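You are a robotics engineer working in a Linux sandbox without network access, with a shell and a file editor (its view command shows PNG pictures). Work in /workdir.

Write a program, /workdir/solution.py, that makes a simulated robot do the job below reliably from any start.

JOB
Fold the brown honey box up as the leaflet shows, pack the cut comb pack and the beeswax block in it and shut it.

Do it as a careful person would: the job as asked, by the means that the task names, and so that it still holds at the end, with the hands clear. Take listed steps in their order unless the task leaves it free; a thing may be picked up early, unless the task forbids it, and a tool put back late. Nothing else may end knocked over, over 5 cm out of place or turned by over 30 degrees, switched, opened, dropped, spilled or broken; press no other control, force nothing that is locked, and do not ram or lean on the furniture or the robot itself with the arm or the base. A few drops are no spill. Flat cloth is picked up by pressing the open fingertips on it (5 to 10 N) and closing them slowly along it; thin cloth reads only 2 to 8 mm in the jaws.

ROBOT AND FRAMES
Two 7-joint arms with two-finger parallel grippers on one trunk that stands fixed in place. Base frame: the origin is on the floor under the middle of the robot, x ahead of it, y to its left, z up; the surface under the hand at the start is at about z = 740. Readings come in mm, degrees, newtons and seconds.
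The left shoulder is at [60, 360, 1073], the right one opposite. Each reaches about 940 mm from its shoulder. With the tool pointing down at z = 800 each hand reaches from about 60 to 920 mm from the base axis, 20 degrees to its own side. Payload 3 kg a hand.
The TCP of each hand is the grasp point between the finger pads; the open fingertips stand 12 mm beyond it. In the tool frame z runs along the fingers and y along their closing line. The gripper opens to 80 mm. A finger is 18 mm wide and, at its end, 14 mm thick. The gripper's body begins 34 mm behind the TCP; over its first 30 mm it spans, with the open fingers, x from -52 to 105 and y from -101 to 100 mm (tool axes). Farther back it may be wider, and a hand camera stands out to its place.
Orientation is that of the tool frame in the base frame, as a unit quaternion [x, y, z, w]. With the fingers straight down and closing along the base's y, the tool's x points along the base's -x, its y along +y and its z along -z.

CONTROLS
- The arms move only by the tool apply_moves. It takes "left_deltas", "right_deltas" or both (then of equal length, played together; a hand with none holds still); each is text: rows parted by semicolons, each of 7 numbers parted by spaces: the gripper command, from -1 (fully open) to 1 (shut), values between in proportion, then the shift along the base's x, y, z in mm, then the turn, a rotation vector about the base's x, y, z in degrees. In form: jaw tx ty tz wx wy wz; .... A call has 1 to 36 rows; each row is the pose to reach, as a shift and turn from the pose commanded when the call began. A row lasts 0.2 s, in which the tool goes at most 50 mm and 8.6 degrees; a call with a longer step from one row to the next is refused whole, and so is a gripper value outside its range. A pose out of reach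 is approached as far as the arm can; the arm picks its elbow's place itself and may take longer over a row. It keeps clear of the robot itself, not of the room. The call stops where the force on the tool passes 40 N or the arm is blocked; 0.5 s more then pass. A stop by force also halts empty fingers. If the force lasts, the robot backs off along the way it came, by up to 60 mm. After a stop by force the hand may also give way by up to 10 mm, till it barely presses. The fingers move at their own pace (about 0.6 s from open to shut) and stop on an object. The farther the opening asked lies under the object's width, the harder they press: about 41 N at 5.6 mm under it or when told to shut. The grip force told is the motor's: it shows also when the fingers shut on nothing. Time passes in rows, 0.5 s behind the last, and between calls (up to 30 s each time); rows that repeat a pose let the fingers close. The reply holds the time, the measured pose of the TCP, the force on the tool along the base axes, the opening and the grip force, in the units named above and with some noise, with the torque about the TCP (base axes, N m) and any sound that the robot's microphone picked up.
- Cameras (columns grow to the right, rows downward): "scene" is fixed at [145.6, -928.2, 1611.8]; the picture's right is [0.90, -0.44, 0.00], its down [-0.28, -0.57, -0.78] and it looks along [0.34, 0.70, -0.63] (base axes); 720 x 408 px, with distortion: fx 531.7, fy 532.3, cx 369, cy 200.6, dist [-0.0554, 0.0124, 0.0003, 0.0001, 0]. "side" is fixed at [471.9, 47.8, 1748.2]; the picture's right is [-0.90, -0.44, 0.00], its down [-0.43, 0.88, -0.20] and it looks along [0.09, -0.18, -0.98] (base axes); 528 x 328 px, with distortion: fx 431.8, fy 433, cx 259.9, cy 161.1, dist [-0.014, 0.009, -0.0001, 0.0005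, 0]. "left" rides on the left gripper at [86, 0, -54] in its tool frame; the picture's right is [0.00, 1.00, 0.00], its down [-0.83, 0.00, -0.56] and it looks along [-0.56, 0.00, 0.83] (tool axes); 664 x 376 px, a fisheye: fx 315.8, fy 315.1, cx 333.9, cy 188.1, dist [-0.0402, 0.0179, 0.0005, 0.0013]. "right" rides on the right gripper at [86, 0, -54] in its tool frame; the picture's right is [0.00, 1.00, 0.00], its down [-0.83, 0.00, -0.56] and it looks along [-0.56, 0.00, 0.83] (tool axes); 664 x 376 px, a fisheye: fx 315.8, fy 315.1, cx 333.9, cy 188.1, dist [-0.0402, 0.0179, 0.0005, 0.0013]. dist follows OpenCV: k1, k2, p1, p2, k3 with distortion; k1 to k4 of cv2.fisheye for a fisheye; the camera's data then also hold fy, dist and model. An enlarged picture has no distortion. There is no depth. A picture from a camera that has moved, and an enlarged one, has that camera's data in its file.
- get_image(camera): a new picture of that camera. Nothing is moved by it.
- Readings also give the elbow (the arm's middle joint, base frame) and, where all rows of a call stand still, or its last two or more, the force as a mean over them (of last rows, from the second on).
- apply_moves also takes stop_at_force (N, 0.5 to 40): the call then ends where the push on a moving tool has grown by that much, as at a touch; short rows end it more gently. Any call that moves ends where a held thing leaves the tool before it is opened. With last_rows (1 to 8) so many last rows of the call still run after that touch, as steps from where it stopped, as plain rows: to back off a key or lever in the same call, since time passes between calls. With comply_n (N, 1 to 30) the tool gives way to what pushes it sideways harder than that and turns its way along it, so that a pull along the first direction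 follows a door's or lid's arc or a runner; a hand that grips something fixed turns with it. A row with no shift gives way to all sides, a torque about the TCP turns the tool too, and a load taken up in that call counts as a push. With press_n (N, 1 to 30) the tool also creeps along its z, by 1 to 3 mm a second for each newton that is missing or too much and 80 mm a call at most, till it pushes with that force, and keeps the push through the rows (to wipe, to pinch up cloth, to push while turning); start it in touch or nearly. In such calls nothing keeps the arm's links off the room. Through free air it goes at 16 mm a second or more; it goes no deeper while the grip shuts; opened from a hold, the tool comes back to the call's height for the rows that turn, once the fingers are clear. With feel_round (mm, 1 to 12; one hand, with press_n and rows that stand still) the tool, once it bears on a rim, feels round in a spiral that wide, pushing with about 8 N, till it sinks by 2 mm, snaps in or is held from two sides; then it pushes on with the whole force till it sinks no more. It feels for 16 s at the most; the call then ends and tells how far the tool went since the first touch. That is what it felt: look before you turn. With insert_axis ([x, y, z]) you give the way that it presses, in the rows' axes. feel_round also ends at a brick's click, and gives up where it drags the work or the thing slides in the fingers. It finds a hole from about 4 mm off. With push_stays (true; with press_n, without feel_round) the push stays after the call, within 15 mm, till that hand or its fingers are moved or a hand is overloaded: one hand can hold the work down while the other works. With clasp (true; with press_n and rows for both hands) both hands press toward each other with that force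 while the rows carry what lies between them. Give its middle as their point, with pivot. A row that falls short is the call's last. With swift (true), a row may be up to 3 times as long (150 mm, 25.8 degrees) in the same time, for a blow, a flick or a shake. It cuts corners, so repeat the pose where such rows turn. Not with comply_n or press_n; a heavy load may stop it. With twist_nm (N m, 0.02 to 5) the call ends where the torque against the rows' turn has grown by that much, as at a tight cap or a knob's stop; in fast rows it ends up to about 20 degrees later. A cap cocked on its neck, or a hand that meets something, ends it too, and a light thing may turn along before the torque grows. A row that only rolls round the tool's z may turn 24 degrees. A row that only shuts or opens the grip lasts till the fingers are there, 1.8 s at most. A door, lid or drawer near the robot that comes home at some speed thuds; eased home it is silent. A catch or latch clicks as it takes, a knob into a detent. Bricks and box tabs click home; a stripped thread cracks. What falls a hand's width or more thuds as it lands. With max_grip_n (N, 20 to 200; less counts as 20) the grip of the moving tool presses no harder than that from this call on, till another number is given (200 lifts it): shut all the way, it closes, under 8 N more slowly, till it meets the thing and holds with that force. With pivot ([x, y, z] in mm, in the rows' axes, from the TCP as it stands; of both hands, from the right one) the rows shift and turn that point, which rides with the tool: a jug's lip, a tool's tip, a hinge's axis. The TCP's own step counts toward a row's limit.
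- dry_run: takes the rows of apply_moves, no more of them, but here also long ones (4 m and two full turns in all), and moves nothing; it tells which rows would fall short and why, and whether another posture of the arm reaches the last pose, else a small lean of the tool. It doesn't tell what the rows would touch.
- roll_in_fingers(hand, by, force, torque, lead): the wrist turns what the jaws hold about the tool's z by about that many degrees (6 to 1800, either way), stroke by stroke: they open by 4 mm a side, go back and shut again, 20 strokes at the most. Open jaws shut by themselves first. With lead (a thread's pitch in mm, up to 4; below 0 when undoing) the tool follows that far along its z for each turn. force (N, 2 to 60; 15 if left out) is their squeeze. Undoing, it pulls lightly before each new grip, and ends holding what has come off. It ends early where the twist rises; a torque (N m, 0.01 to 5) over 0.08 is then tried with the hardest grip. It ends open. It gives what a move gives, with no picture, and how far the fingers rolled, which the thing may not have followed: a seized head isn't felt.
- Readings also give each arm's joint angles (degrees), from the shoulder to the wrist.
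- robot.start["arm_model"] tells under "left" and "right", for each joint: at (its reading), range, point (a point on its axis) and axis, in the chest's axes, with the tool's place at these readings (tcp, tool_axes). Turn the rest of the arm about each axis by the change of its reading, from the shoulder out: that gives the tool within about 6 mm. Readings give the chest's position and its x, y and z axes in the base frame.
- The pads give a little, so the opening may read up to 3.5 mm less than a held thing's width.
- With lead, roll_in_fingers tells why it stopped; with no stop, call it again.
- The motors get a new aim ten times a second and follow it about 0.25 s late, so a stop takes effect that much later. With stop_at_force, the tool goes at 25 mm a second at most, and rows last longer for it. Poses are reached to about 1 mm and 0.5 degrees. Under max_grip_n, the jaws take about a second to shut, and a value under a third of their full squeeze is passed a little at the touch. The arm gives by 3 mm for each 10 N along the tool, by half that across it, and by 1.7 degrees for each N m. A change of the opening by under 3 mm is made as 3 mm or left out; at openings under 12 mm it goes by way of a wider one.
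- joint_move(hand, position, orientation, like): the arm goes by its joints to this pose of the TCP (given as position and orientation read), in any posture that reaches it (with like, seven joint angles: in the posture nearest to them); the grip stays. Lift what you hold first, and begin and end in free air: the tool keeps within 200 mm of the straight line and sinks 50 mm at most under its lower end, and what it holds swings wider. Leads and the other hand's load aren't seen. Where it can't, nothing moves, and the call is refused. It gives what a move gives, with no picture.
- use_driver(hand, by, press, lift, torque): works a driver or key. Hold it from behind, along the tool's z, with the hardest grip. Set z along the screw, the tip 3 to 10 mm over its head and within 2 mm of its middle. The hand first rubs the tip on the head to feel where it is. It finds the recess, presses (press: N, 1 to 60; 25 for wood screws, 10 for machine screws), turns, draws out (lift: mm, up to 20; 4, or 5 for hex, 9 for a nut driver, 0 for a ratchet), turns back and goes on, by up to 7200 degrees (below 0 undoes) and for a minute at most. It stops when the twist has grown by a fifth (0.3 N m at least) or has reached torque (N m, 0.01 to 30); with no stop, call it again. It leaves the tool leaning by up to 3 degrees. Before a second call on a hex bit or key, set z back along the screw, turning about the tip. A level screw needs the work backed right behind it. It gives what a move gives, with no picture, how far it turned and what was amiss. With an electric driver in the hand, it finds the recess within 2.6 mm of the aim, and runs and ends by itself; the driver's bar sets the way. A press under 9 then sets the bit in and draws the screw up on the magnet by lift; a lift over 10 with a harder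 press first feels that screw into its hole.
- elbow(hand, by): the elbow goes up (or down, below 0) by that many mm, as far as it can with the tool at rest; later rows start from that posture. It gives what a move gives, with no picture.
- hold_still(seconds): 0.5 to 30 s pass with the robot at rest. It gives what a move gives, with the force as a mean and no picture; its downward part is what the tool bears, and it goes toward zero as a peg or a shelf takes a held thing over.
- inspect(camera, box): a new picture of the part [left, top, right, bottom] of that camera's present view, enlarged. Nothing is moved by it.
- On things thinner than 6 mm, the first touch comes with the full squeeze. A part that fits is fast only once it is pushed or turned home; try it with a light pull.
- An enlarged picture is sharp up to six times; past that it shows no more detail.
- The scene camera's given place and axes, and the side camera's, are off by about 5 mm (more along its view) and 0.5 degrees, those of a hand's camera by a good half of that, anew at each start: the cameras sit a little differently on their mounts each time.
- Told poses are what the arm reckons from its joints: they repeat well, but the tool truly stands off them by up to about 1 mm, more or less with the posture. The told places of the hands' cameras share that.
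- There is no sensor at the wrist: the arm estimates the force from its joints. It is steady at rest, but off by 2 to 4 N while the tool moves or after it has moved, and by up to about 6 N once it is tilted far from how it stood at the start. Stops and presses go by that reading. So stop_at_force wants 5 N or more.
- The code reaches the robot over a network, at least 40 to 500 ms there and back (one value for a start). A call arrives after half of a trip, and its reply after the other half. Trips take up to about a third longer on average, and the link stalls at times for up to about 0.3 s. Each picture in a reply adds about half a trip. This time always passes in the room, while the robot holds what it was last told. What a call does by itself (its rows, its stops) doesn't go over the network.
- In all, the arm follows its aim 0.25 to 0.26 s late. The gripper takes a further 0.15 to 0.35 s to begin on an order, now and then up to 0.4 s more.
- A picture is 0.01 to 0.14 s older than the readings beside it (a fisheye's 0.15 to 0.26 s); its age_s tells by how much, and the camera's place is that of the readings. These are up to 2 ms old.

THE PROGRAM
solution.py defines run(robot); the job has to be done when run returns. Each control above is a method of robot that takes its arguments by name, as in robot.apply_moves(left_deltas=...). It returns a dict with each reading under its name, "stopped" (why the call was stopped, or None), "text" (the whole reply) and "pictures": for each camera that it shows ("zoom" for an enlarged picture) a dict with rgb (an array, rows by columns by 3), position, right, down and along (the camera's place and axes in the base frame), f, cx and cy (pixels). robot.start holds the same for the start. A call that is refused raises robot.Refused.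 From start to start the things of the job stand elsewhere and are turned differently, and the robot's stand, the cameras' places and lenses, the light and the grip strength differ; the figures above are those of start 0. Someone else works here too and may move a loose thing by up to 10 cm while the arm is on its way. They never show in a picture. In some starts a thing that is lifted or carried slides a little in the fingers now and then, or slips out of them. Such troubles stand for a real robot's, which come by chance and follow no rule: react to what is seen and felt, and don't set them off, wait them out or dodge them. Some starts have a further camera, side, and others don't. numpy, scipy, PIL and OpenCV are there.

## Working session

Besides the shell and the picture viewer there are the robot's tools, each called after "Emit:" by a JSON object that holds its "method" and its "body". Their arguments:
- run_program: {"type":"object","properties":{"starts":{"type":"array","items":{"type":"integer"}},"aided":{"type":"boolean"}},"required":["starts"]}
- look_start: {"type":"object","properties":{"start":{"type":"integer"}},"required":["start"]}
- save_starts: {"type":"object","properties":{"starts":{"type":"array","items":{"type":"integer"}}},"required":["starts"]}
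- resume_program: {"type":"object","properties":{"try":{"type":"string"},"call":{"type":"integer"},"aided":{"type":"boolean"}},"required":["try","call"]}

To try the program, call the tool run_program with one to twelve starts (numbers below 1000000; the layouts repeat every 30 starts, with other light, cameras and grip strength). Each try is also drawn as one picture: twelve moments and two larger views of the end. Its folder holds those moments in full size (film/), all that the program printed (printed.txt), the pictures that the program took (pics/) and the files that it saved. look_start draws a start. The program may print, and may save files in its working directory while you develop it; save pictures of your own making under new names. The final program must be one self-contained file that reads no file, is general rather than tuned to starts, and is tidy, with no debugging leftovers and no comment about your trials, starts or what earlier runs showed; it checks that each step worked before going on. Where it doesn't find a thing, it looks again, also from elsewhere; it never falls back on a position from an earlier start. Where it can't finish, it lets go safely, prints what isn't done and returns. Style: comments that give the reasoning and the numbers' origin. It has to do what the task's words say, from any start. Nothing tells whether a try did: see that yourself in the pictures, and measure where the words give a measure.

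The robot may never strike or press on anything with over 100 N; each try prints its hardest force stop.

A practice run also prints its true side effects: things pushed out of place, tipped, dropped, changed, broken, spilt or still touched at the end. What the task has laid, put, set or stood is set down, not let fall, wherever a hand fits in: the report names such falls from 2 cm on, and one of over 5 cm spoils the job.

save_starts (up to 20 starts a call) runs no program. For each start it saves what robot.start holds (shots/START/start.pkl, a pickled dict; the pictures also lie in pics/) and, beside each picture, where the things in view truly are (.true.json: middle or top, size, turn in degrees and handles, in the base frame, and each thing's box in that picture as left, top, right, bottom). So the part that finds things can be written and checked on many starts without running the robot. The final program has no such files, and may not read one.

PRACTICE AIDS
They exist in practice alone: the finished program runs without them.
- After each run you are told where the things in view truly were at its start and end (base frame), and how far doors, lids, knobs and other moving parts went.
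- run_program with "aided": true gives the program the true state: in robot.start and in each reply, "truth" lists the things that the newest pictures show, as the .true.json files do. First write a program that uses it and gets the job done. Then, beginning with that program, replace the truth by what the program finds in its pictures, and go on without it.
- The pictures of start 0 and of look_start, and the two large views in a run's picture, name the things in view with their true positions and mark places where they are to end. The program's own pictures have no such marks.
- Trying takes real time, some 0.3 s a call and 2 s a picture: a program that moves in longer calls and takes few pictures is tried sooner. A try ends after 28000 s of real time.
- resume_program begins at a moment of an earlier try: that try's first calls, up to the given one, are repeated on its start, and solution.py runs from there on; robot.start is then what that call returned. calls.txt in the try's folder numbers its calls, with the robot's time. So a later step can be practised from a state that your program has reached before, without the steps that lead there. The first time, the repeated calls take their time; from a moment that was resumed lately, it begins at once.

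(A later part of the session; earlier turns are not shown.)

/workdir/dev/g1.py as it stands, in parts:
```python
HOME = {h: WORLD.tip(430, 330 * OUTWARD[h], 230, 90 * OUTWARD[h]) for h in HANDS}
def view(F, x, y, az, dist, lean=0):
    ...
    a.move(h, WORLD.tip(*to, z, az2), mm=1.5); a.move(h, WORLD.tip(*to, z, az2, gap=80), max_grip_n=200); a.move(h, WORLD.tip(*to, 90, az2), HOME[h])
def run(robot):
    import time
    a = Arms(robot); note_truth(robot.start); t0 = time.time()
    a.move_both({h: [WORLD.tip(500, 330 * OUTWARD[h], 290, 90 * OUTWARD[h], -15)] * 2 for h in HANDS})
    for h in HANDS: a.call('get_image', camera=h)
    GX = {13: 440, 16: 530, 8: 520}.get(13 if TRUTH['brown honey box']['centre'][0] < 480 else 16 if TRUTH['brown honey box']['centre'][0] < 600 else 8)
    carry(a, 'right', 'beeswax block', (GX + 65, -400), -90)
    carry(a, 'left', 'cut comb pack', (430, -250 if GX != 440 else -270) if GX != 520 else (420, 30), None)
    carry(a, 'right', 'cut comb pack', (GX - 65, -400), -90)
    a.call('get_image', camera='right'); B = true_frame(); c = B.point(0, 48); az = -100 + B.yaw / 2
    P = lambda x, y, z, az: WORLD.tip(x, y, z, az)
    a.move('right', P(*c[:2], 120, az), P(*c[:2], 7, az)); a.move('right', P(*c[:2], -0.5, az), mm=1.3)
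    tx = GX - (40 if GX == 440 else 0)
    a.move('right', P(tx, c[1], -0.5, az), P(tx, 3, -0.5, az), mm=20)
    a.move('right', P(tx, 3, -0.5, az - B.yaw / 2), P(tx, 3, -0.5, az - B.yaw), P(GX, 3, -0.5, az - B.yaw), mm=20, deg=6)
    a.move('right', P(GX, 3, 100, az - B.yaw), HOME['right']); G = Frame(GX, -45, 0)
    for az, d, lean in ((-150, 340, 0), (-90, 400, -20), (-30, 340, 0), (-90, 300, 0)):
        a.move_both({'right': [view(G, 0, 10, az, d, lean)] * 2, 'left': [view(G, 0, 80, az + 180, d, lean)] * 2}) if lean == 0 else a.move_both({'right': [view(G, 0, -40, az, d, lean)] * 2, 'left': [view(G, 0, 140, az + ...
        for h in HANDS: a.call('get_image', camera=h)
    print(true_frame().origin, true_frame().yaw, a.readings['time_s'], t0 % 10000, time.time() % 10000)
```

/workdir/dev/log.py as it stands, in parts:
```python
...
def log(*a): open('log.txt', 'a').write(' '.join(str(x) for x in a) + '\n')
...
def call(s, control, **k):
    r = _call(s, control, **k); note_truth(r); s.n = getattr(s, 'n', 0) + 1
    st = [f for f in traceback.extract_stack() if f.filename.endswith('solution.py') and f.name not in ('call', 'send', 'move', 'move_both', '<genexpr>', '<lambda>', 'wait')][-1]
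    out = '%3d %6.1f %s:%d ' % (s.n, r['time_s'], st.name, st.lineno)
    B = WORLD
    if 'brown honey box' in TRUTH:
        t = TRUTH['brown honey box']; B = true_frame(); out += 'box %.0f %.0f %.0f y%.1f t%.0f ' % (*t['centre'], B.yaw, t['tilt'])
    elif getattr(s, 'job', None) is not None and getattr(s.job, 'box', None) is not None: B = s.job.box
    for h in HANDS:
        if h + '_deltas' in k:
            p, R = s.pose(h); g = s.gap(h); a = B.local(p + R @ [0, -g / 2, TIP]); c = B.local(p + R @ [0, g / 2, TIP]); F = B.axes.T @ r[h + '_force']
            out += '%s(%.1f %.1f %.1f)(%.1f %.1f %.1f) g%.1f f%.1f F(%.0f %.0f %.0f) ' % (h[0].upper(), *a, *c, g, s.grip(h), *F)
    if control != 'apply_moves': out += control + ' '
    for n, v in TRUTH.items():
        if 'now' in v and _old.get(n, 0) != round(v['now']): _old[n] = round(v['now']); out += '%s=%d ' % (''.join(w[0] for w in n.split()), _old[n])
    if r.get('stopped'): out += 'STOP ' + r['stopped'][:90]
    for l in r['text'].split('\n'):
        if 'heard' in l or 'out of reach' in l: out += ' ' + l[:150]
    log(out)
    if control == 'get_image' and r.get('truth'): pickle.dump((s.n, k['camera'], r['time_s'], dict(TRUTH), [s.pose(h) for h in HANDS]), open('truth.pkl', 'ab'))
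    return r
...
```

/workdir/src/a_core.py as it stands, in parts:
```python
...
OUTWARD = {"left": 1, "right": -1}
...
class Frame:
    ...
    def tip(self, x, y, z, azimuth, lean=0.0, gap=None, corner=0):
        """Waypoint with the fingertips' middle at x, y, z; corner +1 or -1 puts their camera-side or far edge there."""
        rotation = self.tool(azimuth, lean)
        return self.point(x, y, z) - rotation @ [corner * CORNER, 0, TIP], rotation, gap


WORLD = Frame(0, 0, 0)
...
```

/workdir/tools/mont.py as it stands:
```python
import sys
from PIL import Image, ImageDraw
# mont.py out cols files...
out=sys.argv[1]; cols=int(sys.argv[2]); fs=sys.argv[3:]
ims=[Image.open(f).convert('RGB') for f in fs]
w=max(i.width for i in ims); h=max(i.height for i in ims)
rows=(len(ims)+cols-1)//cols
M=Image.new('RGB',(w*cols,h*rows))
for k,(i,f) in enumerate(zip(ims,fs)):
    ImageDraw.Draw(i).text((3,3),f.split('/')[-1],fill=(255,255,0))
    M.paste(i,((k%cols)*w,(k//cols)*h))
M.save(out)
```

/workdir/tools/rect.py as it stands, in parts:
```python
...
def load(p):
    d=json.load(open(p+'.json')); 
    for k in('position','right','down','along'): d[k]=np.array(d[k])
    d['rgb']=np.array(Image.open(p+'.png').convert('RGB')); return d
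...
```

Emit:
{"method": "run_program", "body": {"starts": [13,16,8], "aided": true}}

```text
start 13: the program crashed; ended at 4 s after 2 calls; force stops 0; side effects: none; picture: runs/043_start13/film.png
truly, at the start (base frame, mm): brown honey box middle [464.0, 21.0, 741.0], turned -169.0 degrees; cut comb pack middle [510.0, 227.0, 750.0], turned 134.0 degrees; brown honey box inside top [465.0, 19.0, 743.0], turned -169.0 degrees; beeswax block middle [393.0, -244.0, 748.0], turned -38.0 degrees; brown honey box lid flap middle [509.0, -209.0, 741.0], turned to 0.0 degrees (shut 90.0, open 0.0); brown honey box left front ear middle [544.0, 124.0, 741.0], turned to -0.0 degrees (shut 90.0, open 0.0); brown honey box lid middle [495.0, -137.0, 741.0], turned to -0.0 degrees (shut 90.0, open 0.0); brown honey box left lid wing middle [582.0, -123.0, 741.0], turned to 0.0 degrees (shut 90.0, open 0.0); leaflet middle [778.0, -125.0, 873.0], turned -104.0 degrees; brown honey box inner wall middle [439.0, 151.0, 741.0], turned to 0.0 degrees (shut 90.0, open 0.0); brown honey box right lid wing middle [410.0, -157.0, 741.0], turned to 0.0 degrees (shut 90.0, open 0.0); brown honey box wall top middle [444.0, 127.0, 741.0], turned to -0.0 degrees (shut 90.0, open 0.0); brown honey box left side middle [561.0, 40.0, 741.0], turned to 0.0 degrees (shut 90.0, open 0.0); brown honey box front wall middle [449.0, 103.0, 741.0], turned to -0.0 degrees (shut 90.0, open 0.0); brown honey box back wall middle [480.0, -61.0, 741.0], turned to -0.0 degrees (shut 90.0, open 0.0); brown honey box left back ear middle [576.0, -41.0, 741.0], turned to 0.0 degrees (shut 90.0, open 0.0)
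truly, at the end (base frame, mm): brown honey box middle [464.0, 21.0, 741.0], turned -169.0 degrees; cut comb pack middle [510.0, 227.0, 750.0], turned 134.0 degrees; brown honey box inside top [465.0, 19.0, 743.0], turned -169.0 degrees; beeswax block middle [393.0, -244.0, 748.0], turned -38.0 degrees; brown honey box lid flap middle [509.0, -209.0, 741.0], turned to 0.0 degrees (shut 90.0, open 0.0); brown honey box inner wall middle [439.0, 151.0, 741.0], turned to 0.0 degrees (shut 90.0, open 0.0); brown honey box lid middle [495.0, -137.0, 741.0], turned to -0.0 degrees (shut 90.0, open 0.0); brown honey box right lid wing middle [410.0, -157.0, 741.0], turned to 0.0 degrees (shut 90.0, open 0.0); brown honey box wall top middle [444.0, 127.0, 741.0], turned to -0.0 degrees (shut 90.0, open 0.0); brown honey box left front ear middle [544.0, 124.0, 741.0], turned to -0.0 degrees (shut 90.0, open 0.0); brown honey box left lid wing middle [582.0, -123.0, 741.0], turned to 0.0 degrees (shut 90.0, open 0.0); brown honey box front wall middle [449.0, 103.0, 741.0], turned to -0.0 degrees (shut 90.0, open 0.0); brown honey box back wall middle [480.0, -61.0, 741.0], turned to -0.0 degrees (shut 90.0, open 0.0); leaflet middle [778.0, -125.0, 873.0], turned -104.0 degrees; brown honey box right back ear middle [384.0, -79.0, 741.0], turned to 0.0 degrees (shut 90.0, open 0.0); brown honey box right front ear middle [352.0, 86.0, 741.0], turned to -0.0 degrees (shut 90.0, open 0.0)
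truly, parts that move: brown honey box lid flap turns from 90 (shut) to 0 (open) degrees: 0 at the start, 0 to 0 on the way, 0 at the end; brown honey box left front ear turns from 90 (shut) to 0 (open) degrees: -0 at the start, -0 to -0 on the way, -0 at the end; brown honey box lid turns from 90 (shut) to 0 (open) degrees: -0 at the start, -0 to -0 on the way, -0 at the end; brown honey box left lid wing turns from 90 (shut) to 0 (open) degrees: 0 at the start, 0 to 0 on the way, 0 at the end; brown honey box inner wall turns from 90 (shut) to 0 (open) degrees: 0 at the start, 0 to 0 on the way, 0 at the end; brown honey box right lid wing turns from 90 (shut) to 0 (open) degrees: 0 at the start, 0 to 0 on the way, 0 at the end; brown honey box wall top turns from 90 (shut) to 0 (open) degrees: -0 at the start, -0 to -0 on the way, -0 at the end; brown honey box left side turns from 90 (shut) to 0 (open) degrees: 0 at the start, 0 to 0 on the way, 0 at the end
Traceback (most recent call last):
  File "solution.py", line 208, in run
    for h in HANDS: a.call('get_image', camera=h)
                    ~~~~~~^^^^^^^^^^^^^^^^^^^^^^^
  File "solution.py", line 168, in call
    r = _call(s, control, **k); note_truth(r); s.n = getattr(s, 'n', 0) + 1
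                                ~~~~~~~~~~^^^
  File "solution.py", line 158, in note_truth
    TRUTH[x['name'].replace('brown honey box ', '') if x['name'] != 'lid' else 'jar lid'] = dict(x, t=r['time_s'])
                                                                                                      ~^^^^^^^^^^
KeyError: 'time_s'

start 16: the program crashed; ended at 3 s after 2 calls; force stops 0; side effects: none; picture: runs/043_start16/film.png
truly, at the start (base frame, mm): brown honey box middle [535.0, 7.0, 741.0], turned 106.0 degrees; cut comb pack middle [579.0, 220.0, 750.0], turned -32.0 degrees; brown honey box inside top [533.0, 7.0, 743.0], turned 106.0 degrees; beeswax block middle [522.0, -169.0, 748.0], turned 171.0 degrees; brown honey box left side middle [561.0, -87.0, 741.0], turned to -0.0 degrees (shut 90.0, open 0.0); brown honey box left front ear middle [644.0, -64.0, 741.0], turned to -0.0 degrees (shut 90.0, open 0.0); brown honey box left back ear middle [482.0, -109.0, 741.0], turned to 0.0 degrees (shut 90.0, open 0.0); brown honey box front wall middle [615.0, 29.0, 741.0], turned to -0.0 degrees (shut 90.0, open 0.0); brown honey box left lid wing middle [401.0, -121.0, 741.0], turned to 0.0 degrees (shut 90.0, open 0.0); brown honey box wall top middle [639.0, 36.0, 741.0], turned to -0.0 degrees (shut 90.0, open 0.0); brown honey box back wall middle [455.0, -15.0, 741.0], turned to -0.0 degrees (shut 90.0, open 0.0); brown honey box inner wall middle [663.0, 43.0, 741.0], turned to 0.0 degrees (shut 90.0, open 0.0); brown honey box right side middle [509.0, 102.0, 741.0], turned to 0.0 degrees (shut 90.0, open 0.0); brown honey box right front ear middle [591.0, 124.0, 741.0], turned to -0.0 degrees (shut 90.0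, open 0.0); brown honey box lid middle [380.0, -36.0, 741.0], turned to -0.0 degrees (shut 90.0, open 0.0); brown honey box right back ear middle [429.0, 79.0, 741.0], turned to 0.0 degrees (shut 90.0, open 0.0)
truly, at the end (base frame, mm): brown honey box middle [535.0, 7.0, 741.0], turned 106.0 degrees; cut comb pack middle [579.0, 220.0, 750.0], turned -32.0 degrees; brown honey box inside top [533.0, 7.0, 743.0], turned 106.0 degrees; beeswax block middle [522.0, -169.0, 748.0], turned 171.0 degrees; brown honey box left back ear middle [482.0, -109.0, 741.0], turned to 0.0 degrees (shut 90.0, open 0.0); brown honey box right front ear middle [591.0, 124.0, 741.0], turned to -0.0 degrees (shut 90.0, open 0.0); brown honey box right side middle [509.0, 102.0, 741.0], turned to 0.0 degrees (shut 90.0, open 0.0); brown honey box left lid wing middle [401.0, -121.0, 741.0], turned to 0.0 degrees (shut 90.0, open 0.0); brown honey box left side middle [561.0, -87.0, 741.0], turned to -0.0 degrees (shut 90.0, open 0.0); brown honey box right back ear middle [429.0, 79.0, 741.0], turned to 0.0 degrees (shut 90.0, open 0.0); brown honey box left front ear middle [644.0, -64.0, 741.0], turned to -0.0 degrees (shut 90.0, open 0.0); brown honey box lid middle [380.0, -36.0, 741.0], turned to -0.0 degrees (shut 90.0, open 0.0); brown honey box back wall middle [455.0, -15.0, 741.0], turned to -0.0 degrees (shut 90.0, open 0.0); brown honey box right lid wing middle [354.0, 48.0, 741.0], turned to 0.0 degrees (shut 90.0, open 0.0); brown honey box front wall middle [615.0, 29.0, 741.0], turned to -0.0 degrees (shut 90.0, open 0.0); brown honey box wall top middle [639.0, 36.0, 741.0], turned to -0.0 degrees (shut 90.0, open 0.0)
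truly, parts that move: brown honey box left side turns from 90 (shut) to 0 (open) degrees: -0 at the start, -0 to -0 on the way, -0 at the end; brown honey box left front ear turns from 90 (shut) to 0 (open) degrees: -0 at the start, -0 to -0 on the way, -0 at the end; brown honey box left back ear turns from 90 (shut) to 0 (open) degrees: 0 at the start, 0 to 0 on the way, 0 at the end; brown honey box front wall turns from 90 (shut) to 0 (open) degrees: -0 at the start, -0 to -0 on the way, -0 at the end; brown honey box left lid wing turns from 90 (shut) to 0 (open) degrees: 0 at the start, 0 to 0 on the way, 0 at the end; brown honey box wall top turns from 90 (shut) to 0 (open) degrees: -0 at the start, -0 to -0 on the way, -0 at the end; brown honey box back wall turns from 90 (shut) to 0 (open) degrees: -0 at the start, -0 to -0 on the way, -0 at the end; brown honey box inner wall turns from 90 (shut) to 0 (open) degrees: 0 at the start, 0 to 0 on the way, 0 at the end
Traceback (most recent call last):
  File "solution.py", line 208, in run
    for h in HANDS: a.call('get_image', camera=h)
                    ~~~~~~^^^^^^^^^^^^^^^^^^^^^^^
  File "solution.py", line 168, in call
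    r = _call(s, control, **k); note_truth(r); s.n = getattr(s, 'n', 0) + 1
                                ~~~~~~~~~~^^^
  File "solution.py", line 158, in note_truth
    TRUTH[x['name'].replace('brown honey box ', '') if x['name'] != 'lid' else 'jar lid'] = dict(x, t=r['time_s'])
                                                                                                      ~^^^^^^^^^^
KeyError: 'time_s'

start 8: the program crashed; ended at 3 s after 2 calls; force stops 0; side effects: none; picture: runs/043_start8/film.png
truly, at the start (base frame, mm): brown honey box middle [639.0, 39.0, 741.0], turned 140.0 degrees; cut comb pack middle [649.0, 354.0, 750.0], turned -29.0 degrees; brown honey box inside top [638.0, 38.0, 743.0], turned 140.0 degrees; beeswax block middle [573.0, -238.0, 748.0], turned 68.0 degrees; brown honey box right side middle [564.0, 103.0, 741.0], turned to 0.0 degrees (shut 90.0, open 0.0); brown honey box right front ear middle [620.0, 168.0, 741.0], turned to -0.0 degrees (shut 90.0, open 0.0); brown honey box right back ear middle [511.0, 39.0, 741.0], turned to 0.0 degrees (shut 90.0, open 0.0); brown honey box right lid wing middle [467.0, -29.0, 741.0], turned to 0.0 degrees (shut 90.0, open 0.0); brown honey box front wall middle [693.0, 103.0, 741.0], turned to -0.0 degrees (shut 90.0, open 0.0); brown honey box wall top middle [709.0, 122.0, 741.0], turned to -0.0 degrees (shut 90.0, open 0.0); brown honey box back wall middle [586.0, -24.0, 741.0], turned to -0.0 degrees (shut 90.0, open 0.0); brown honey box inner wall middle [725.0, 141.0, 741.0], turned to 0.0 degrees (shut 90.0, open 0.0); brown honey box left lid wing middle [601.0, -143.0, 741.0], turned to 0.0 degrees (shut 90.0, open 0.0); brown honey box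 lid middle [536.0, -84.0, 741.0], turned to -0.0 degrees (shut 90.0, open 0.0); brown honey box left back ear middle [661.0, -87.0, 741.0], turned to 0.0 degrees (shut 90.0, open 0.0); brown honey box lid flap middle [488.0, -140.0, 741.0], turned to 0.0 degrees (shut 90.0, open 0.0)
truly, at the end (base frame, mm): brown honey box middle [639.0, 39.0, 741.0], turned 140.0 degrees; cut comb pack middle [649.0, 354.0, 750.0], turned -29.0 degrees; brown honey box inside top [638.0, 38.0, 743.0], turned 140.0 degrees; beeswax block middle [573.0, -238.0, 748.0], turned 68.0 degrees; brown honey box lid flap middle [488.0, -140.0, 741.0], turned to 0.0 degrees (shut 90.0, open 0.0); brown honey box right front ear middle [620.0, 168.0, 741.0], turned to -0.0 degrees (shut 90.0, open 0.0); brown honey box left lid wing middle [601.0, -143.0, 741.0], turned to 0.0 degrees (shut 90.0, open 0.0); brown honey box right side middle [564.0, 103.0, 741.0], turned to 0.0 degrees (shut 90.0, open 0.0); brown honey box lid middle [536.0, -84.0, 741.0], turned to -0.0 degrees (shut 90.0, open 0.0); brown honey box right back ear middle [511.0, 39.0, 741.0], turned to 0.0 degrees (shut 90.0, open 0.0); brown honey box left back ear middle [661.0, -87.0, 741.0], turned to 0.0 degrees (shut 90.0, open 0.0); brown honey box inner wall middle [725.0, 141.0, 741.0], turned to 0.0 degrees (shut 90.0, open 0.0); brown honey box wall top middle [709.0, 122.0, 741.0], turned to -0.0 degrees (shut 90.0, open 0.0); brown honey box front wall middle [693.0, 103.0, 741.0], turned to -0.0 degrees (shut 90.0, open 0.0); brown honey box right lid wing middle [467.0, -29.0, 741.0], turned to 0.0 degrees (shut 90.0, open 0.0); brown honey box back wall middle [586.0, -24.0, 741.0], turned to -0.0 degrees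 (shut 90.0, open 0.0)
truly, parts that move: brown honey box right side turns from 90 (shut) to 0 (open) degrees: 0 at the start, 0 to 0 on the way, 0 at the end; brown honey box right front ear turns from 90 (shut) to 0 (open) degrees: -0 at the start, -0 to -0 on the way, -0 at the end; brown honey box right back ear turns from 90 (shut) to 0 (open) degrees: 0 at the start, 0 to 0 on the way, 0 at the end; brown honey box right lid wing turns from 90 (shut) to 0 (open) degrees: 0 at the start, 0 to 0 on the way, 0 at the end; brown honey box front wall turns from 90 (shut) to 0 (open) degrees: -0 at the start, -0 to -0 on the way, -0 at the end; brown honey box wall top turns from 90 (shut) to 0 (open) degrees: -0 at the start, -0 to -0 on the way, -0 at the end; brown honey box back wall turns from 90 (shut) to 0 (open) degrees: -0 at the start, -0 to -0 on the way, -0 at the end; brown honey box inner wall turns from 90 (shut) to 0 (open) degrees: 0 at the start, 0 to 0 on the way, 0 at the end
Traceback (most recent call last):
  File "solution.py", line 208, in run
    for h in HANDS: a.call('get_image', camera=h)
                    ~~~~~~^^^^^^^^^^^^^^^^^^^^^^^
  File "solution.py", line 168, in call
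    r = _call(s, control, **k); note_truth(r); s.n = getattr(s, 'n', 0) + 1
                                ~~~~~~~~~~^^^
  File "solution.py", line 158, in note_truth
    TRUTH[x['name'].replace('brown honey box ', '') if x['name'] != 'lid' else 'jar lid'] = dict(x, t=r['time_s'])
                                                                                                      ~^^^^^^^^^^
KeyError: 'time_s'
```

```bash
cd /workdir && sed -i "s/dict(x, t=r\['time_s'\])/dict(x, t=id(t))/; s/s.n, r\['time_s'\]/s.n, s.readings['time_s']/; s/k\['camera'\], r\['time_s'\]/k['camera'], s.readings['time_s']/" dev/log.py && cat > dev/mock.py <<'E'
import pickle,json,glob,sys,numpy as np,runpy,os
from scipy.spatial.transform import Rotation as Rot
class Robot:
    class Refused(Exception): pass
    def __init__(s,n):
        s.start=pickle.load(open(f'/workdir/shots/{n}/start.pkl','rb')); s.st={k:v for k,v in s.start.items() if k!='pictures'}
        s.truth=[t for f in glob.glob(f'/workdir/shots/{n}/pics/*.true.json') for t in json.load(open(f))['things']]; s.start['truth']=s.truth; s.n=0
    def apply_moves(s,**k):
        for h in('left','right'):
            if h+'_deltas' in k:
                rows=np.array([[float(v) for v in r.split()] for r in k[h+'_deltas'].split(';')]); assert len(rows)<=36
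                d=np.diff(np.vstack([np.zeros(7),rows]),axis=0); assert np.linalg.norm(d[:,1:4],axis=1).max()<50
                r=rows[-1]; s.st[h+'_position']=list(np.array(s.st[h+'_position'])+r[1:4]); s.st[h+'_orientation']=list((Rot.from_rotvec(r[4:],degrees=True)*Rot.from_quat(s.st[h+'_orientation'])).as_quat()); s.st[h+'_finger_gap']=(1-r[0])*40
        s.st['time_s']+=0.2*len(rows)+.7
        return dict(s.st,text='',truth=s.truth)
    def hold_still(s,seconds): s.st['time_s']+=seconds; return dict(s.st,text='')
    def get_image(s,camera): return dict(pictures={camera:s.start['pictures'][camera]},text='',stopped=None,truth=s.truth)
if __name__=='__main__':
    os.makedirs('/tmp/mock',exist_ok=True); os.chdir('/tmp/mock'); runpy.run_path('/workdir/solution.py')['run'](Robot(int(sys.argv[1])))
E
./mk src/a_core.py dev/log.py dev/g1.py; python3 dev/mock.py 13
```

```text
[464.  21. 740.] -168.8994299784947 77.69999999999997 4431.997440338135 4432.1001851558685
```

Emit:
{"method": "run_program", "body": {"starts": [13,16], "aided": true}}

```text
start 13: the program crashed; ended at 31 s after 18 calls; force stops 0; side effects: comb pack is still touched; picture: runs/044_start13/film.png
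truly, at the start (base frame, mm): brown honey box middle [464.0, 21.0, 741.0], turned -169.0 degrees; cut comb pack middle [510.0, 227.0, 750.0], turned 134.0 degrees; brown honey box inside top [465.0, 19.0, 743.0], turned -169.0 degrees; beeswax block middle [393.0, -244.0, 748.0], turned -38.0 degrees; brown honey box lid flap middle [509.0, -209.0, 741.0], turned to 0.0 degrees (shut 90.0, open 0.0); brown honey box left front ear middle [544.0, 124.0, 741.0], turned to -0.0 degrees (shut 90.0, open 0.0); brown honey box lid middle [495.0, -137.0, 741.0], turned to -0.0 degrees (shut 90.0, open 0.0); brown honey box left lid wing middle [582.0, -123.0, 741.0], turned to 0.0 degrees (shut 90.0, open 0.0); leaflet middle [778.0, -125.0, 873.0], turned -104.0 degrees; brown honey box inner wall middle [439.0, 151.0, 741.0], turned to 0.0 degrees (shut 90.0, open 0.0); brown honey box right lid wing middle [410.0, -157.0, 741.0], turned to 0.0 degrees (shut 90.0, open 0.0); brown honey box wall top middle [444.0, 127.0, 741.0], turned to -0.0 degrees (shut 90.0, open 0.0); brown honey box left side middle [561.0, 40.0, 741.0], turned to 0.0 degrees (shut 90.0, open 0.0); brown honey box front wall middle [449.0, 103.0, 741.0], turned to -0.0 degrees (shut 90.0, open 0.0); brown honey box back wall middle [480.0, -61.0, 741.0], turned to -0.0 degrees (shut 90.0, open 0.0); brown honey box left back ear middle [576.0, -41.0, 741.0], turned to 0.0 degrees (shut 90.0, open 0.0)
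truly, at the end (base frame, mm): brown honey box middle [464.0, 21.0, 741.0], turned -169.0 degrees; cut comb pack middle [435.0, -234.0, 762.0], turned 134.0 degrees; brown honey box inside top [465.0, 19.0, 743.0], turned -169.0 degrees; beeswax block middle [505.0, -400.0, 748.0], turned -90.0 degrees; brown honey box lid flap middle [509.0, -209.0, 741.0], turned to 0.0 degrees (shut 90.0, open 0.0); brown honey box right lid wing middle [410.0, -157.0, 741.0], turned to 0.0 degrees (shut 90.0, open 0.0); brown honey box lid middle [495.0, -137.0, 741.0], turned to -0.0 degrees (shut 90.0, open 0.0); brown honey box right back ear middle [384.0, -79.0, 741.0], turned to 0.0 degrees (shut 90.0, open 0.0); brown honey box back wall middle [480.0, -61.0, 741.0], turned to -0.0 degrees (shut 90.0, open 0.0); brown honey box left lid wing middle [582.0, -123.0, 741.0], turned to 0.0 degrees (shut 90.0, open 0.0); brown honey box left back ear middle [576.0, -41.0, 741.0], turned to 0.0 degrees (shut 90.0, open 0.0); brown honey box right side middle [368.0, 2.0, 741.0], turned to 0.0 degrees (shut 90.0, open 0.0); brown honey box left side middle [561.0, 40.0, 741.0], turned to 0.0 degrees (shut 90.0, open 0.0); brown honey box right front ear middle [352.0, 86.0, 741.0], turned to -0.0 degrees (shut 90.0, open 0.0); brown honey box front wall middle [449.0, 103.0, 741.0], turned to -0.0 degrees (shut 90.0, open 0.0); leaflet middle [778.0, -125.0, 873.0], turned -104.0 degrees
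truly, parts that move: brown honey box lid flap turns from 90 (shut) to 0 (open) degrees: 0 at the start, 0 to 0 on the way, 0 at the end; brown honey box left front ear turns from 90 (shut) to 0 (open) degrees: -0 at the start, -0 to -0 on the way, -0 at the end; brown honey box lid turns from 90 (shut) to 0 (open) degrees: -0 at the start, -0 to -0 on the way, -0 at the end; brown honey box left lid wing turns from 90 (shut) to 0 (open) degrees: 0 at the start, 0 to 0 on the way, 0 at the end; brown honey box inner wall turns from 90 (shut) to 0 (open) degrees: 0 at the start, 0 to 0 on the way, 0 at the end; brown honey box right lid wing turns from 90 (shut) to 0 (open) degrees: 0 at the start, 0 to 0 on the way, 0 at the end; brown honey box wall top turns from 90 (shut) to 0 (open) degrees: -0 at the start, -0 to -0 on the way, -0 at the end; brown honey box left side turns from 90 (shut) to 0 (open) degrees: 0 at the start, 0 to 0 on the way, 0 at the end
Traceback (most recent call last):
  File "solution.py", line 211, in run
    carry(a, 'left', 'cut comb pack', (430, -250 if GX != 440 else -270) if GX != 520 else (420, 30), None)
    ~~~~~^^^^^^^^^^^^^^^^^^^^^^^^^^^^^^^^^^^^^^^^^^^^^^^^^^^^^^^^^^^^^^^^^^^^^^^^^^^^^^^^^^^^^^^^^^^^^^^^^^
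  File "solution.py", line 202, in carry
    a.move(h, WORLD.tip(*T.origin[:2], z + 12, az), WORLD.tip(to[0], max(to[1], -290), z + 12, az2), WORLD.tip(*to, z + 12, az2), WORLD.tip(*to, z + 4, az2), mm=30)
    ~~~~~~^^^^^^^^^^^^^^^^^^^^^^^^^^^^^^^^^^^^^^^^^^^^^^^^^^^^^^^^^^^^^^^^^^^^^^^^^^^^^^^^^^^^^^^^^^^^^^^^^^^^^^^^^^^^^^^^^^^^^^^^^^^^^^^^^^^^^^^^^^^^^^^^^^^^^^^^^^
  File "solution.py", line 112, in move
    return self.move_both({hand: path}, **options)
           ~~~~~~~~~~~~~~^^^^^^^^^^^^^^^^^^^^^^^^^
  File "solution.py", line 127, in move_both
    return " ".join(self.send({hand: made[first:first + 36] for hand, made in rows.items()}, options)
           ~~~~~~~~^^^^^^^^^^^^^^^^^^^^^^^^^^^^^^^^^^^^^^^^^^^^^^^^^^^^^^^^^^^^^^^^^^^^^^^^^^^^^^^^^^
  File "solution.py", line 127, in <genexpr>
    return " ".join(self.send({hand: made[first:first + 36] for hand, made in rows.items()}, options)
                    ~~~~~~~~~^^^^^^^^^^^^^^^^^^^^^^^^^^^^^^^^^^^^^^^^^^^^^^^^^^^^^^^^^^^^^^^^^^^^^^^^
  File "solution.py", line 147, in send
    raise Trouble(reply["stopped"] or short[0])
<run_path>.Trouble: left hand out of reach, approached as far as the arm can: row 17 (row 17: the arm would meet the other arm; short by 7.0 mm and 0.0 degrees)

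start 16: the program crashed; ended at 31 s after 18 calls; force stops 0; side effects: comb pack is still touched; picture: runs/044_start16/film.png
truly, at the start (base frame, mm): brown honey box middle [535.0, 7.0, 741.0], turned 106.0 degrees; cut comb pack middle [579.0, 220.0, 750.0], turned -32.0 degrees; brown honey box inside top [533.0, 7.0, 743.0], turned 106.0 degrees; beeswax block middle [522.0, -169.0, 748.0], turned 171.0 degrees; brown honey box left side middle [561.0, -87.0, 741.0], turned to -0.0 degrees (shut 90.0, open 0.0); brown honey box left front ear middle [644.0, -64.0, 741.0], turned to -0.0 degrees (shut 90.0, open 0.0); brown honey box left back ear middle [482.0, -109.0, 741.0], turned to 0.0 degrees (shut 90.0, open 0.0); brown honey box front wall middle [615.0, 29.0, 741.0], turned to -0.0 degrees (shut 90.0, open 0.0); brown honey box left lid wing middle [401.0, -121.0, 741.0], turned to 0.0 degrees (shut 90.0, open 0.0); brown honey box wall top middle [639.0, 36.0, 741.0], turned to -0.0 degrees (shut 90.0, open 0.0); brown honey box back wall middle [455.0, -15.0, 741.0], turned to -0.0 degrees (shut 90.0, open 0.0); brown honey box inner wall middle [663.0, 43.0, 741.0], turned to 0.0 degrees (shut 90.0, open 0.0); brown honey box right side middle [509.0, 102.0, 741.0], turned to 0.0 degrees (shut 90.0, open 0.0); brown honey box right front ear middle [591.0, 124.0, 741.0], turned to -0.0 degrees (shut 90.0, open 0.0); brown honey box lid middle [380.0, -36.0, 741.0], turned to -0.0 degrees (shut 90.0, open 0.0); brown honey box right back ear middle [429.0, 79.0, 741.0], turned to 0.0 degrees (shut 90.0, open 0.0)
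truly, at the end (base frame, mm): brown honey box middle [535.0, 7.0, 741.0], turned 106.0 degrees; cut comb pack middle [435.0, -234.0, 761.0], turned -32.0 degrees; brown honey box inside top [533.0, 7.0, 743.0], turned 106.0 degrees; beeswax block middle [595.0, -400.0, 748.0], turned -90.0 degrees; brown honey box left lid wing middle [401.0, -121.0, 741.0], turned to 0.0 degrees (shut 90.0, open 0.0); brown honey box left back ear middle [482.0, -109.0, 741.0], turned to 0.0 degrees (shut 90.0, open 0.0); brown honey box left side middle [561.0, -87.0, 741.0], turned to -0.0 degrees (shut 90.0, open 0.0); brown honey box lid middle [380.0, -36.0, 741.0], turned to -0.0 degrees (shut 90.0, open 0.0); brown honey box lid flap middle [309.0, -56.0, 741.0], turned to -0.0 degrees (shut 90.0, open 0.0); brown honey box back wall middle [455.0, -15.0, 741.0], turned to -0.0 degrees (shut 90.0, open 0.0); brown honey box left front ear middle [644.0, -64.0, 741.0], turned to -0.0 degrees (shut 90.0, open 0.0); brown honey box right lid wing middle [354.0, 48.0, 741.0], turned to 0.0 degrees (shut 90.0, open 0.0); brown honey box right back ear middle [429.0, 79.0, 741.0], turned to 0.0 degrees (shut 90.0, open 0.0); brown honey box front wall middle [615.0, 29.0, 741.0], turned to -0.0 degrees (shut 90.0, open 0.0); brown honey box wall top middle [639.0, 36.0, 741.0], turned to -0.0 degrees (shut 90.0, open 0.0); brown honey box right side middle [509.0, 102.0, 741.0], turned to 0.0 degrees (shut 90.0, open 0.0)
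truly, parts that move: brown honey box left side turns from 90 (shut) to 0 (open) degrees: -0 at the start, -0 to -0 on the way, -0 at the end; brown honey box left front ear turns from 90 (shut) to 0 (open) degrees: -0 at the start, -0 to -0 on the way, -0 at the end; brown honey box left back ear turns from 90 (shut) to 0 (open) degrees: 0 at the start, 0 to 0 on the way, 0 at the end; brown honey box front wall turns from 90 (shut) to 0 (open) degrees: -0 at the start, -0 to -0 on the way, -0 at the end; brown honey box left lid wing turns from 90 (shut) to 0 (open) degrees: 0 at the start, 0 to 0 on the way, 0 at the end; brown honey box wall top turns from 90 (shut) to 0 (open) degrees: -0 at the start, -0 to -0 on the way, -0 at the end; brown honey box back wall turns from 90 (shut) to 0 (open) degrees: -0 at the start, -0 to -0 on the way, -0 at the end; brown honey box inner wall turns from 90 (shut) to 0 (open) degrees: 0 at the start, 0 to 0 on the way, 0 at the end
Traceback (most recent call last):
  File "solution.py", line 211, in run
    carry(a, 'left', 'cut comb pack', (430, -250 if GX != 440 else -270) if GX != 520 else (420, 30), None)
    ~~~~~^^^^^^^^^^^^^^^^^^^^^^^^^^^^^^^^^^^^^^^^^^^^^^^^^^^^^^^^^^^^^^^^^^^^^^^^^^^^^^^^^^^^^^^^^^^^^^^^^^
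  File "solution.py", line 202, in carry
    a.move(h, WORLD.tip(*T.origin[:2], z + 12, az), WORLD.tip(to[0], max(to[1], -290), z + 12, az2), WORLD.tip(*to, z + 12, az2), WORLD.tip(*to, z + 4, az2), mm=30)
    ~~~~~~^^^^^^^^^^^^^^^^^^^^^^^^^^^^^^^^^^^^^^^^^^^^^^^^^^^^^^^^^^^^^^^^^^^^^^^^^^^^^^^^^^^^^^^^^^^^^^^^^^^^^^^^^^^^^^^^^^^^^^^^^^^^^^^^^^^^^^^^^^^^^^^^^^^^^^^^^^
  File "solution.py", line 112, in move
    return self.move_both({hand: path}, **options)
           ~~~~~~~~~~~~~~^^^^^^^^^^^^^^^^^^^^^^^^^
  File "solution.py", line 127, in move_both
    return " ".join(self.send({hand: made[first:first + 36] for hand, made in rows.items()}, options)
           ~~~~~~~~^^^^^^^^^^^^^^^^^^^^^^^^^^^^^^^^^^^^^^^^^^^^^^^^^^^^^^^^^^^^^^^^^^^^^^^^^^^^^^^^^^
  File "solution.py", line 127, in <genexpr>
    return " ".join(self.send({hand: made[first:first + 36] for hand, made in rows.items()}, options)
                    ~~~~~~~~~^^^^^^^^^^^^^^^^^^^^^^^^^^^^^^^^^^^^^^^^^^^^^^^^^^^^^^^^^^^^^^^^^^^^^^^^
  File "solution.py", line 147, in send
    raise Trouble(reply["stopped"] or short[0])
<run_path>.Trouble: left hand out of reach, approached as far as the arm can: row 18 (row 18: the arm would meet the other arm; short by 17.0 mm and 0.0 degrees)
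```

```bash
cd /workdir && ls -l --time-style=full-iso runs/044_start13/pics/*.png runs/044_start16/pics/*.png runs/044_*/film.png runs/044_*/log.txt runs/044_*/solution.py| awk '{print $7,$9}'; cat runs/044_start13/log.txt | cut -c1-170; python3 tools/mont.py view/m.png 2 runs/044_start13/pics/00[23]*.png runs/044_start16/pics/00[23]*.png runs/044_start13/pics/00[6]*.png runs/044_start13/pics/015*.png
```

```text
00:00:00.000000000 runs/044_start13/film.png
01:21:58.371982204 runs/044_start13/log.txt
00:00:00.000000000 runs/044_start13/pics/000_left.png
00:00:00.000000000 runs/044_start13/pics/000_right.png
00:00:00.000000000 runs/044_start13/pics/000_scene.png
00:00:00.000000000 runs/044_start13/pics/000_side.png
00:00:00.000000000 runs/044_start13/pics/002_left.png
00:00:00.000000000 runs/044_start13/pics/003_right.png
00:00:00.000000000 runs/044_start13/pics/004_right.png
00:00:00.000000000 runs/044_start13/pics/007_right.png
00:00:00.000000000 runs/044_start13/pics/015_left.png
00:00:00.000000000 runs/044_start13/pics/018_left.png
01:21:11.041886927 runs/044_start13/solution.py
00:00:00.000000000 runs/044_start16/film.png
01:22:00.787982096 runs/044_start16/log.txt
00:00:00.000000000 runs/044_start16/pics/000_left.png
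00:00:00.000000000 runs/044_start16/pics/000_right.png
00:00:00.000000000 runs/044_start16/pics/000_scene.png
00:00:00.000000000 runs/044_start16/pics/000_side.png
00:00:00.000000000 runs/044_start16/pics/002_left.png
00:00:00.000000000 runs/044_start16/pics/003_right.png
00:00:00.000000000 runs/044_start16/pics/004_right.png
00:00:00.000000000 runs/044_start16/pics/007_right.png
00:00:00.000000000 runs/044_start16/pics/015_left.png
00:00:00.000000000 runs/044_start16/pics/018_left.png
01:21:11.184876506 runs/044_start16/solution.py
  1    3.3 run:207 box 464 21 741 y-168.9 t0 L(-55.8 -304.3 290.4)(-134.3 -288.6 290.5) g80.0 f0.0 F(1 -1 -1) R(-7.6 359.2 290.0)(70.9 343.8 290.1) g80.0 f0.0 F(-2 0 -1) 
  2    3.3 run:208 box 464 21 741 y-168.9 t0 get_image 
  3    3.3 run:208 box 464 21 741 y-168.9 t0 get_image 
  4    3.3 carry:194 box 464 21 741 y-168.9 t0 get_image 
  5    6.6 carry:198 box 464 21 741 y-168.9 t0 R(91.0 221.2 89.5)(151.4 273.6 89.7) g80.0 f0.1 F(-0 0 0) 
  6    6.6 carry:198 box 464 21 741 y-168.9 t0 get_image 
  7    8.8 carry:200 box 464 21 741 y-168.9 t0 R(90.5 220.6 5.3)(151.0 273.0 5.3) g80.0 f0.0 F(-0 -0 1) 
  8   11.3 carry:200 box 464 21 741 y-168.9 t0 R(102.5 230.7 5.3)(138.4 262.0 5.3) g47.6 f18.8 F(-1 -1 1) 
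  9   14.7 carry:202 box 464 21 741 y-168.9 t0 R(17.1 425.3 9.8)(63.8 416.3 10.0) g47.6 f18.5 F(-0 0 1) 
 10   15.9 carry:203 box 464 21 741 y-168.9 t0 R(17.1 426.0 5.7)(63.8 416.9 5.9) g47.6 f18.9 F(-1 1 -0) 
 11   17.2 carry:203 box 464 21 741 y-168.9 t0 R(1.4 428.9 5.7)(79.5 413.7 6.1) g79.6 f0.1 F(-1 1 0) 
 12   19.5 carry:203 box 464 21 741 y-168.9 t0 R(62.3 345.8 230.2)(140.5 330.5 230.2) g79.6 f0.1 F(-2 -1 0) 
 13   19.5 carry:194 box 464 21 741 y-168.9 t0 get_image 
 14   22.1 carry:198 box 464 21 741 y-168.9 t0 L(-51.0 -171.7 89.1)(-118.3 -215.1 89.5) g80.0 f0.1 F(-0 0 -2) 
 15   22.1 carry:198 box 464 21 741 y-168.9 t0 get_image 
 16   24.3 carry:200 box 464 21 741 y-168.9 t0 L(-51.4 -171.0 9.1)(-118.7 -214.3 9.3) g80.0 f0.0 F(-0 -1 -0) 
 17   26.4 carry:200 box 464 21 741 y-168.9 t0 L(-61.5 -177.8 8.8)(-108.1 -207.8 9.0) g55.4 f18.2 F(-0 -1 -0) 
 18   30.5 carry:202 box 464 21 741 y-168.9 t0 L(99.5 260.3 21.2)(52.9 230.3 21.4) g55.4 f18.5 F(0 -1 -2)  left hand out of reach, approached as far as the arm can: row 1Traceback (most recent call last):
  File "/workdir/tools/mont.py", line 5, in <module>
    ims=[Image.open(f).convert('RGB') for f in fs]
         ~~~~~~~~~~^^^
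    fp = builtins.open(filename, "rb")
FileNotFoundError: [Errno 2] No such file or directory: 'runs/044_start13/pics/00[6]*.png'
```

```bash
cd /workdir && python3 - <<'E'
s=open('dev/g1.py').read()
s=s.replace("HOME = {h: WORLD.tip(430, 330 * OUTWARD[h], 230,","HOME = {h: WORLD.tip(400, 450 * OUTWARD[h], 230,")
s=s.replace("(430, -250 if GX != 440 else -270) if GX != 520 else (420, 30)","{440:(290,0),530:(480,-200),520:(430,110)}[GX]")
s=s.replace("def run(robot):","def run(robot):\n    try: main(robot)\n    except Exception as e: print('ERR', repr(e)[:200], traceback.extract_tb(e.__traceback__)[1].lineno)\ndef main(robot):")
open('dev/g1.py','w').write(s)
E
./mk src/a_core.py dev/log.py dev/g1.py; python3 dev/mock.py 13
```

```text
[464.  21. 740.] -168.8994299784947 77.1 4579.873811006546 4579.937043905258
```

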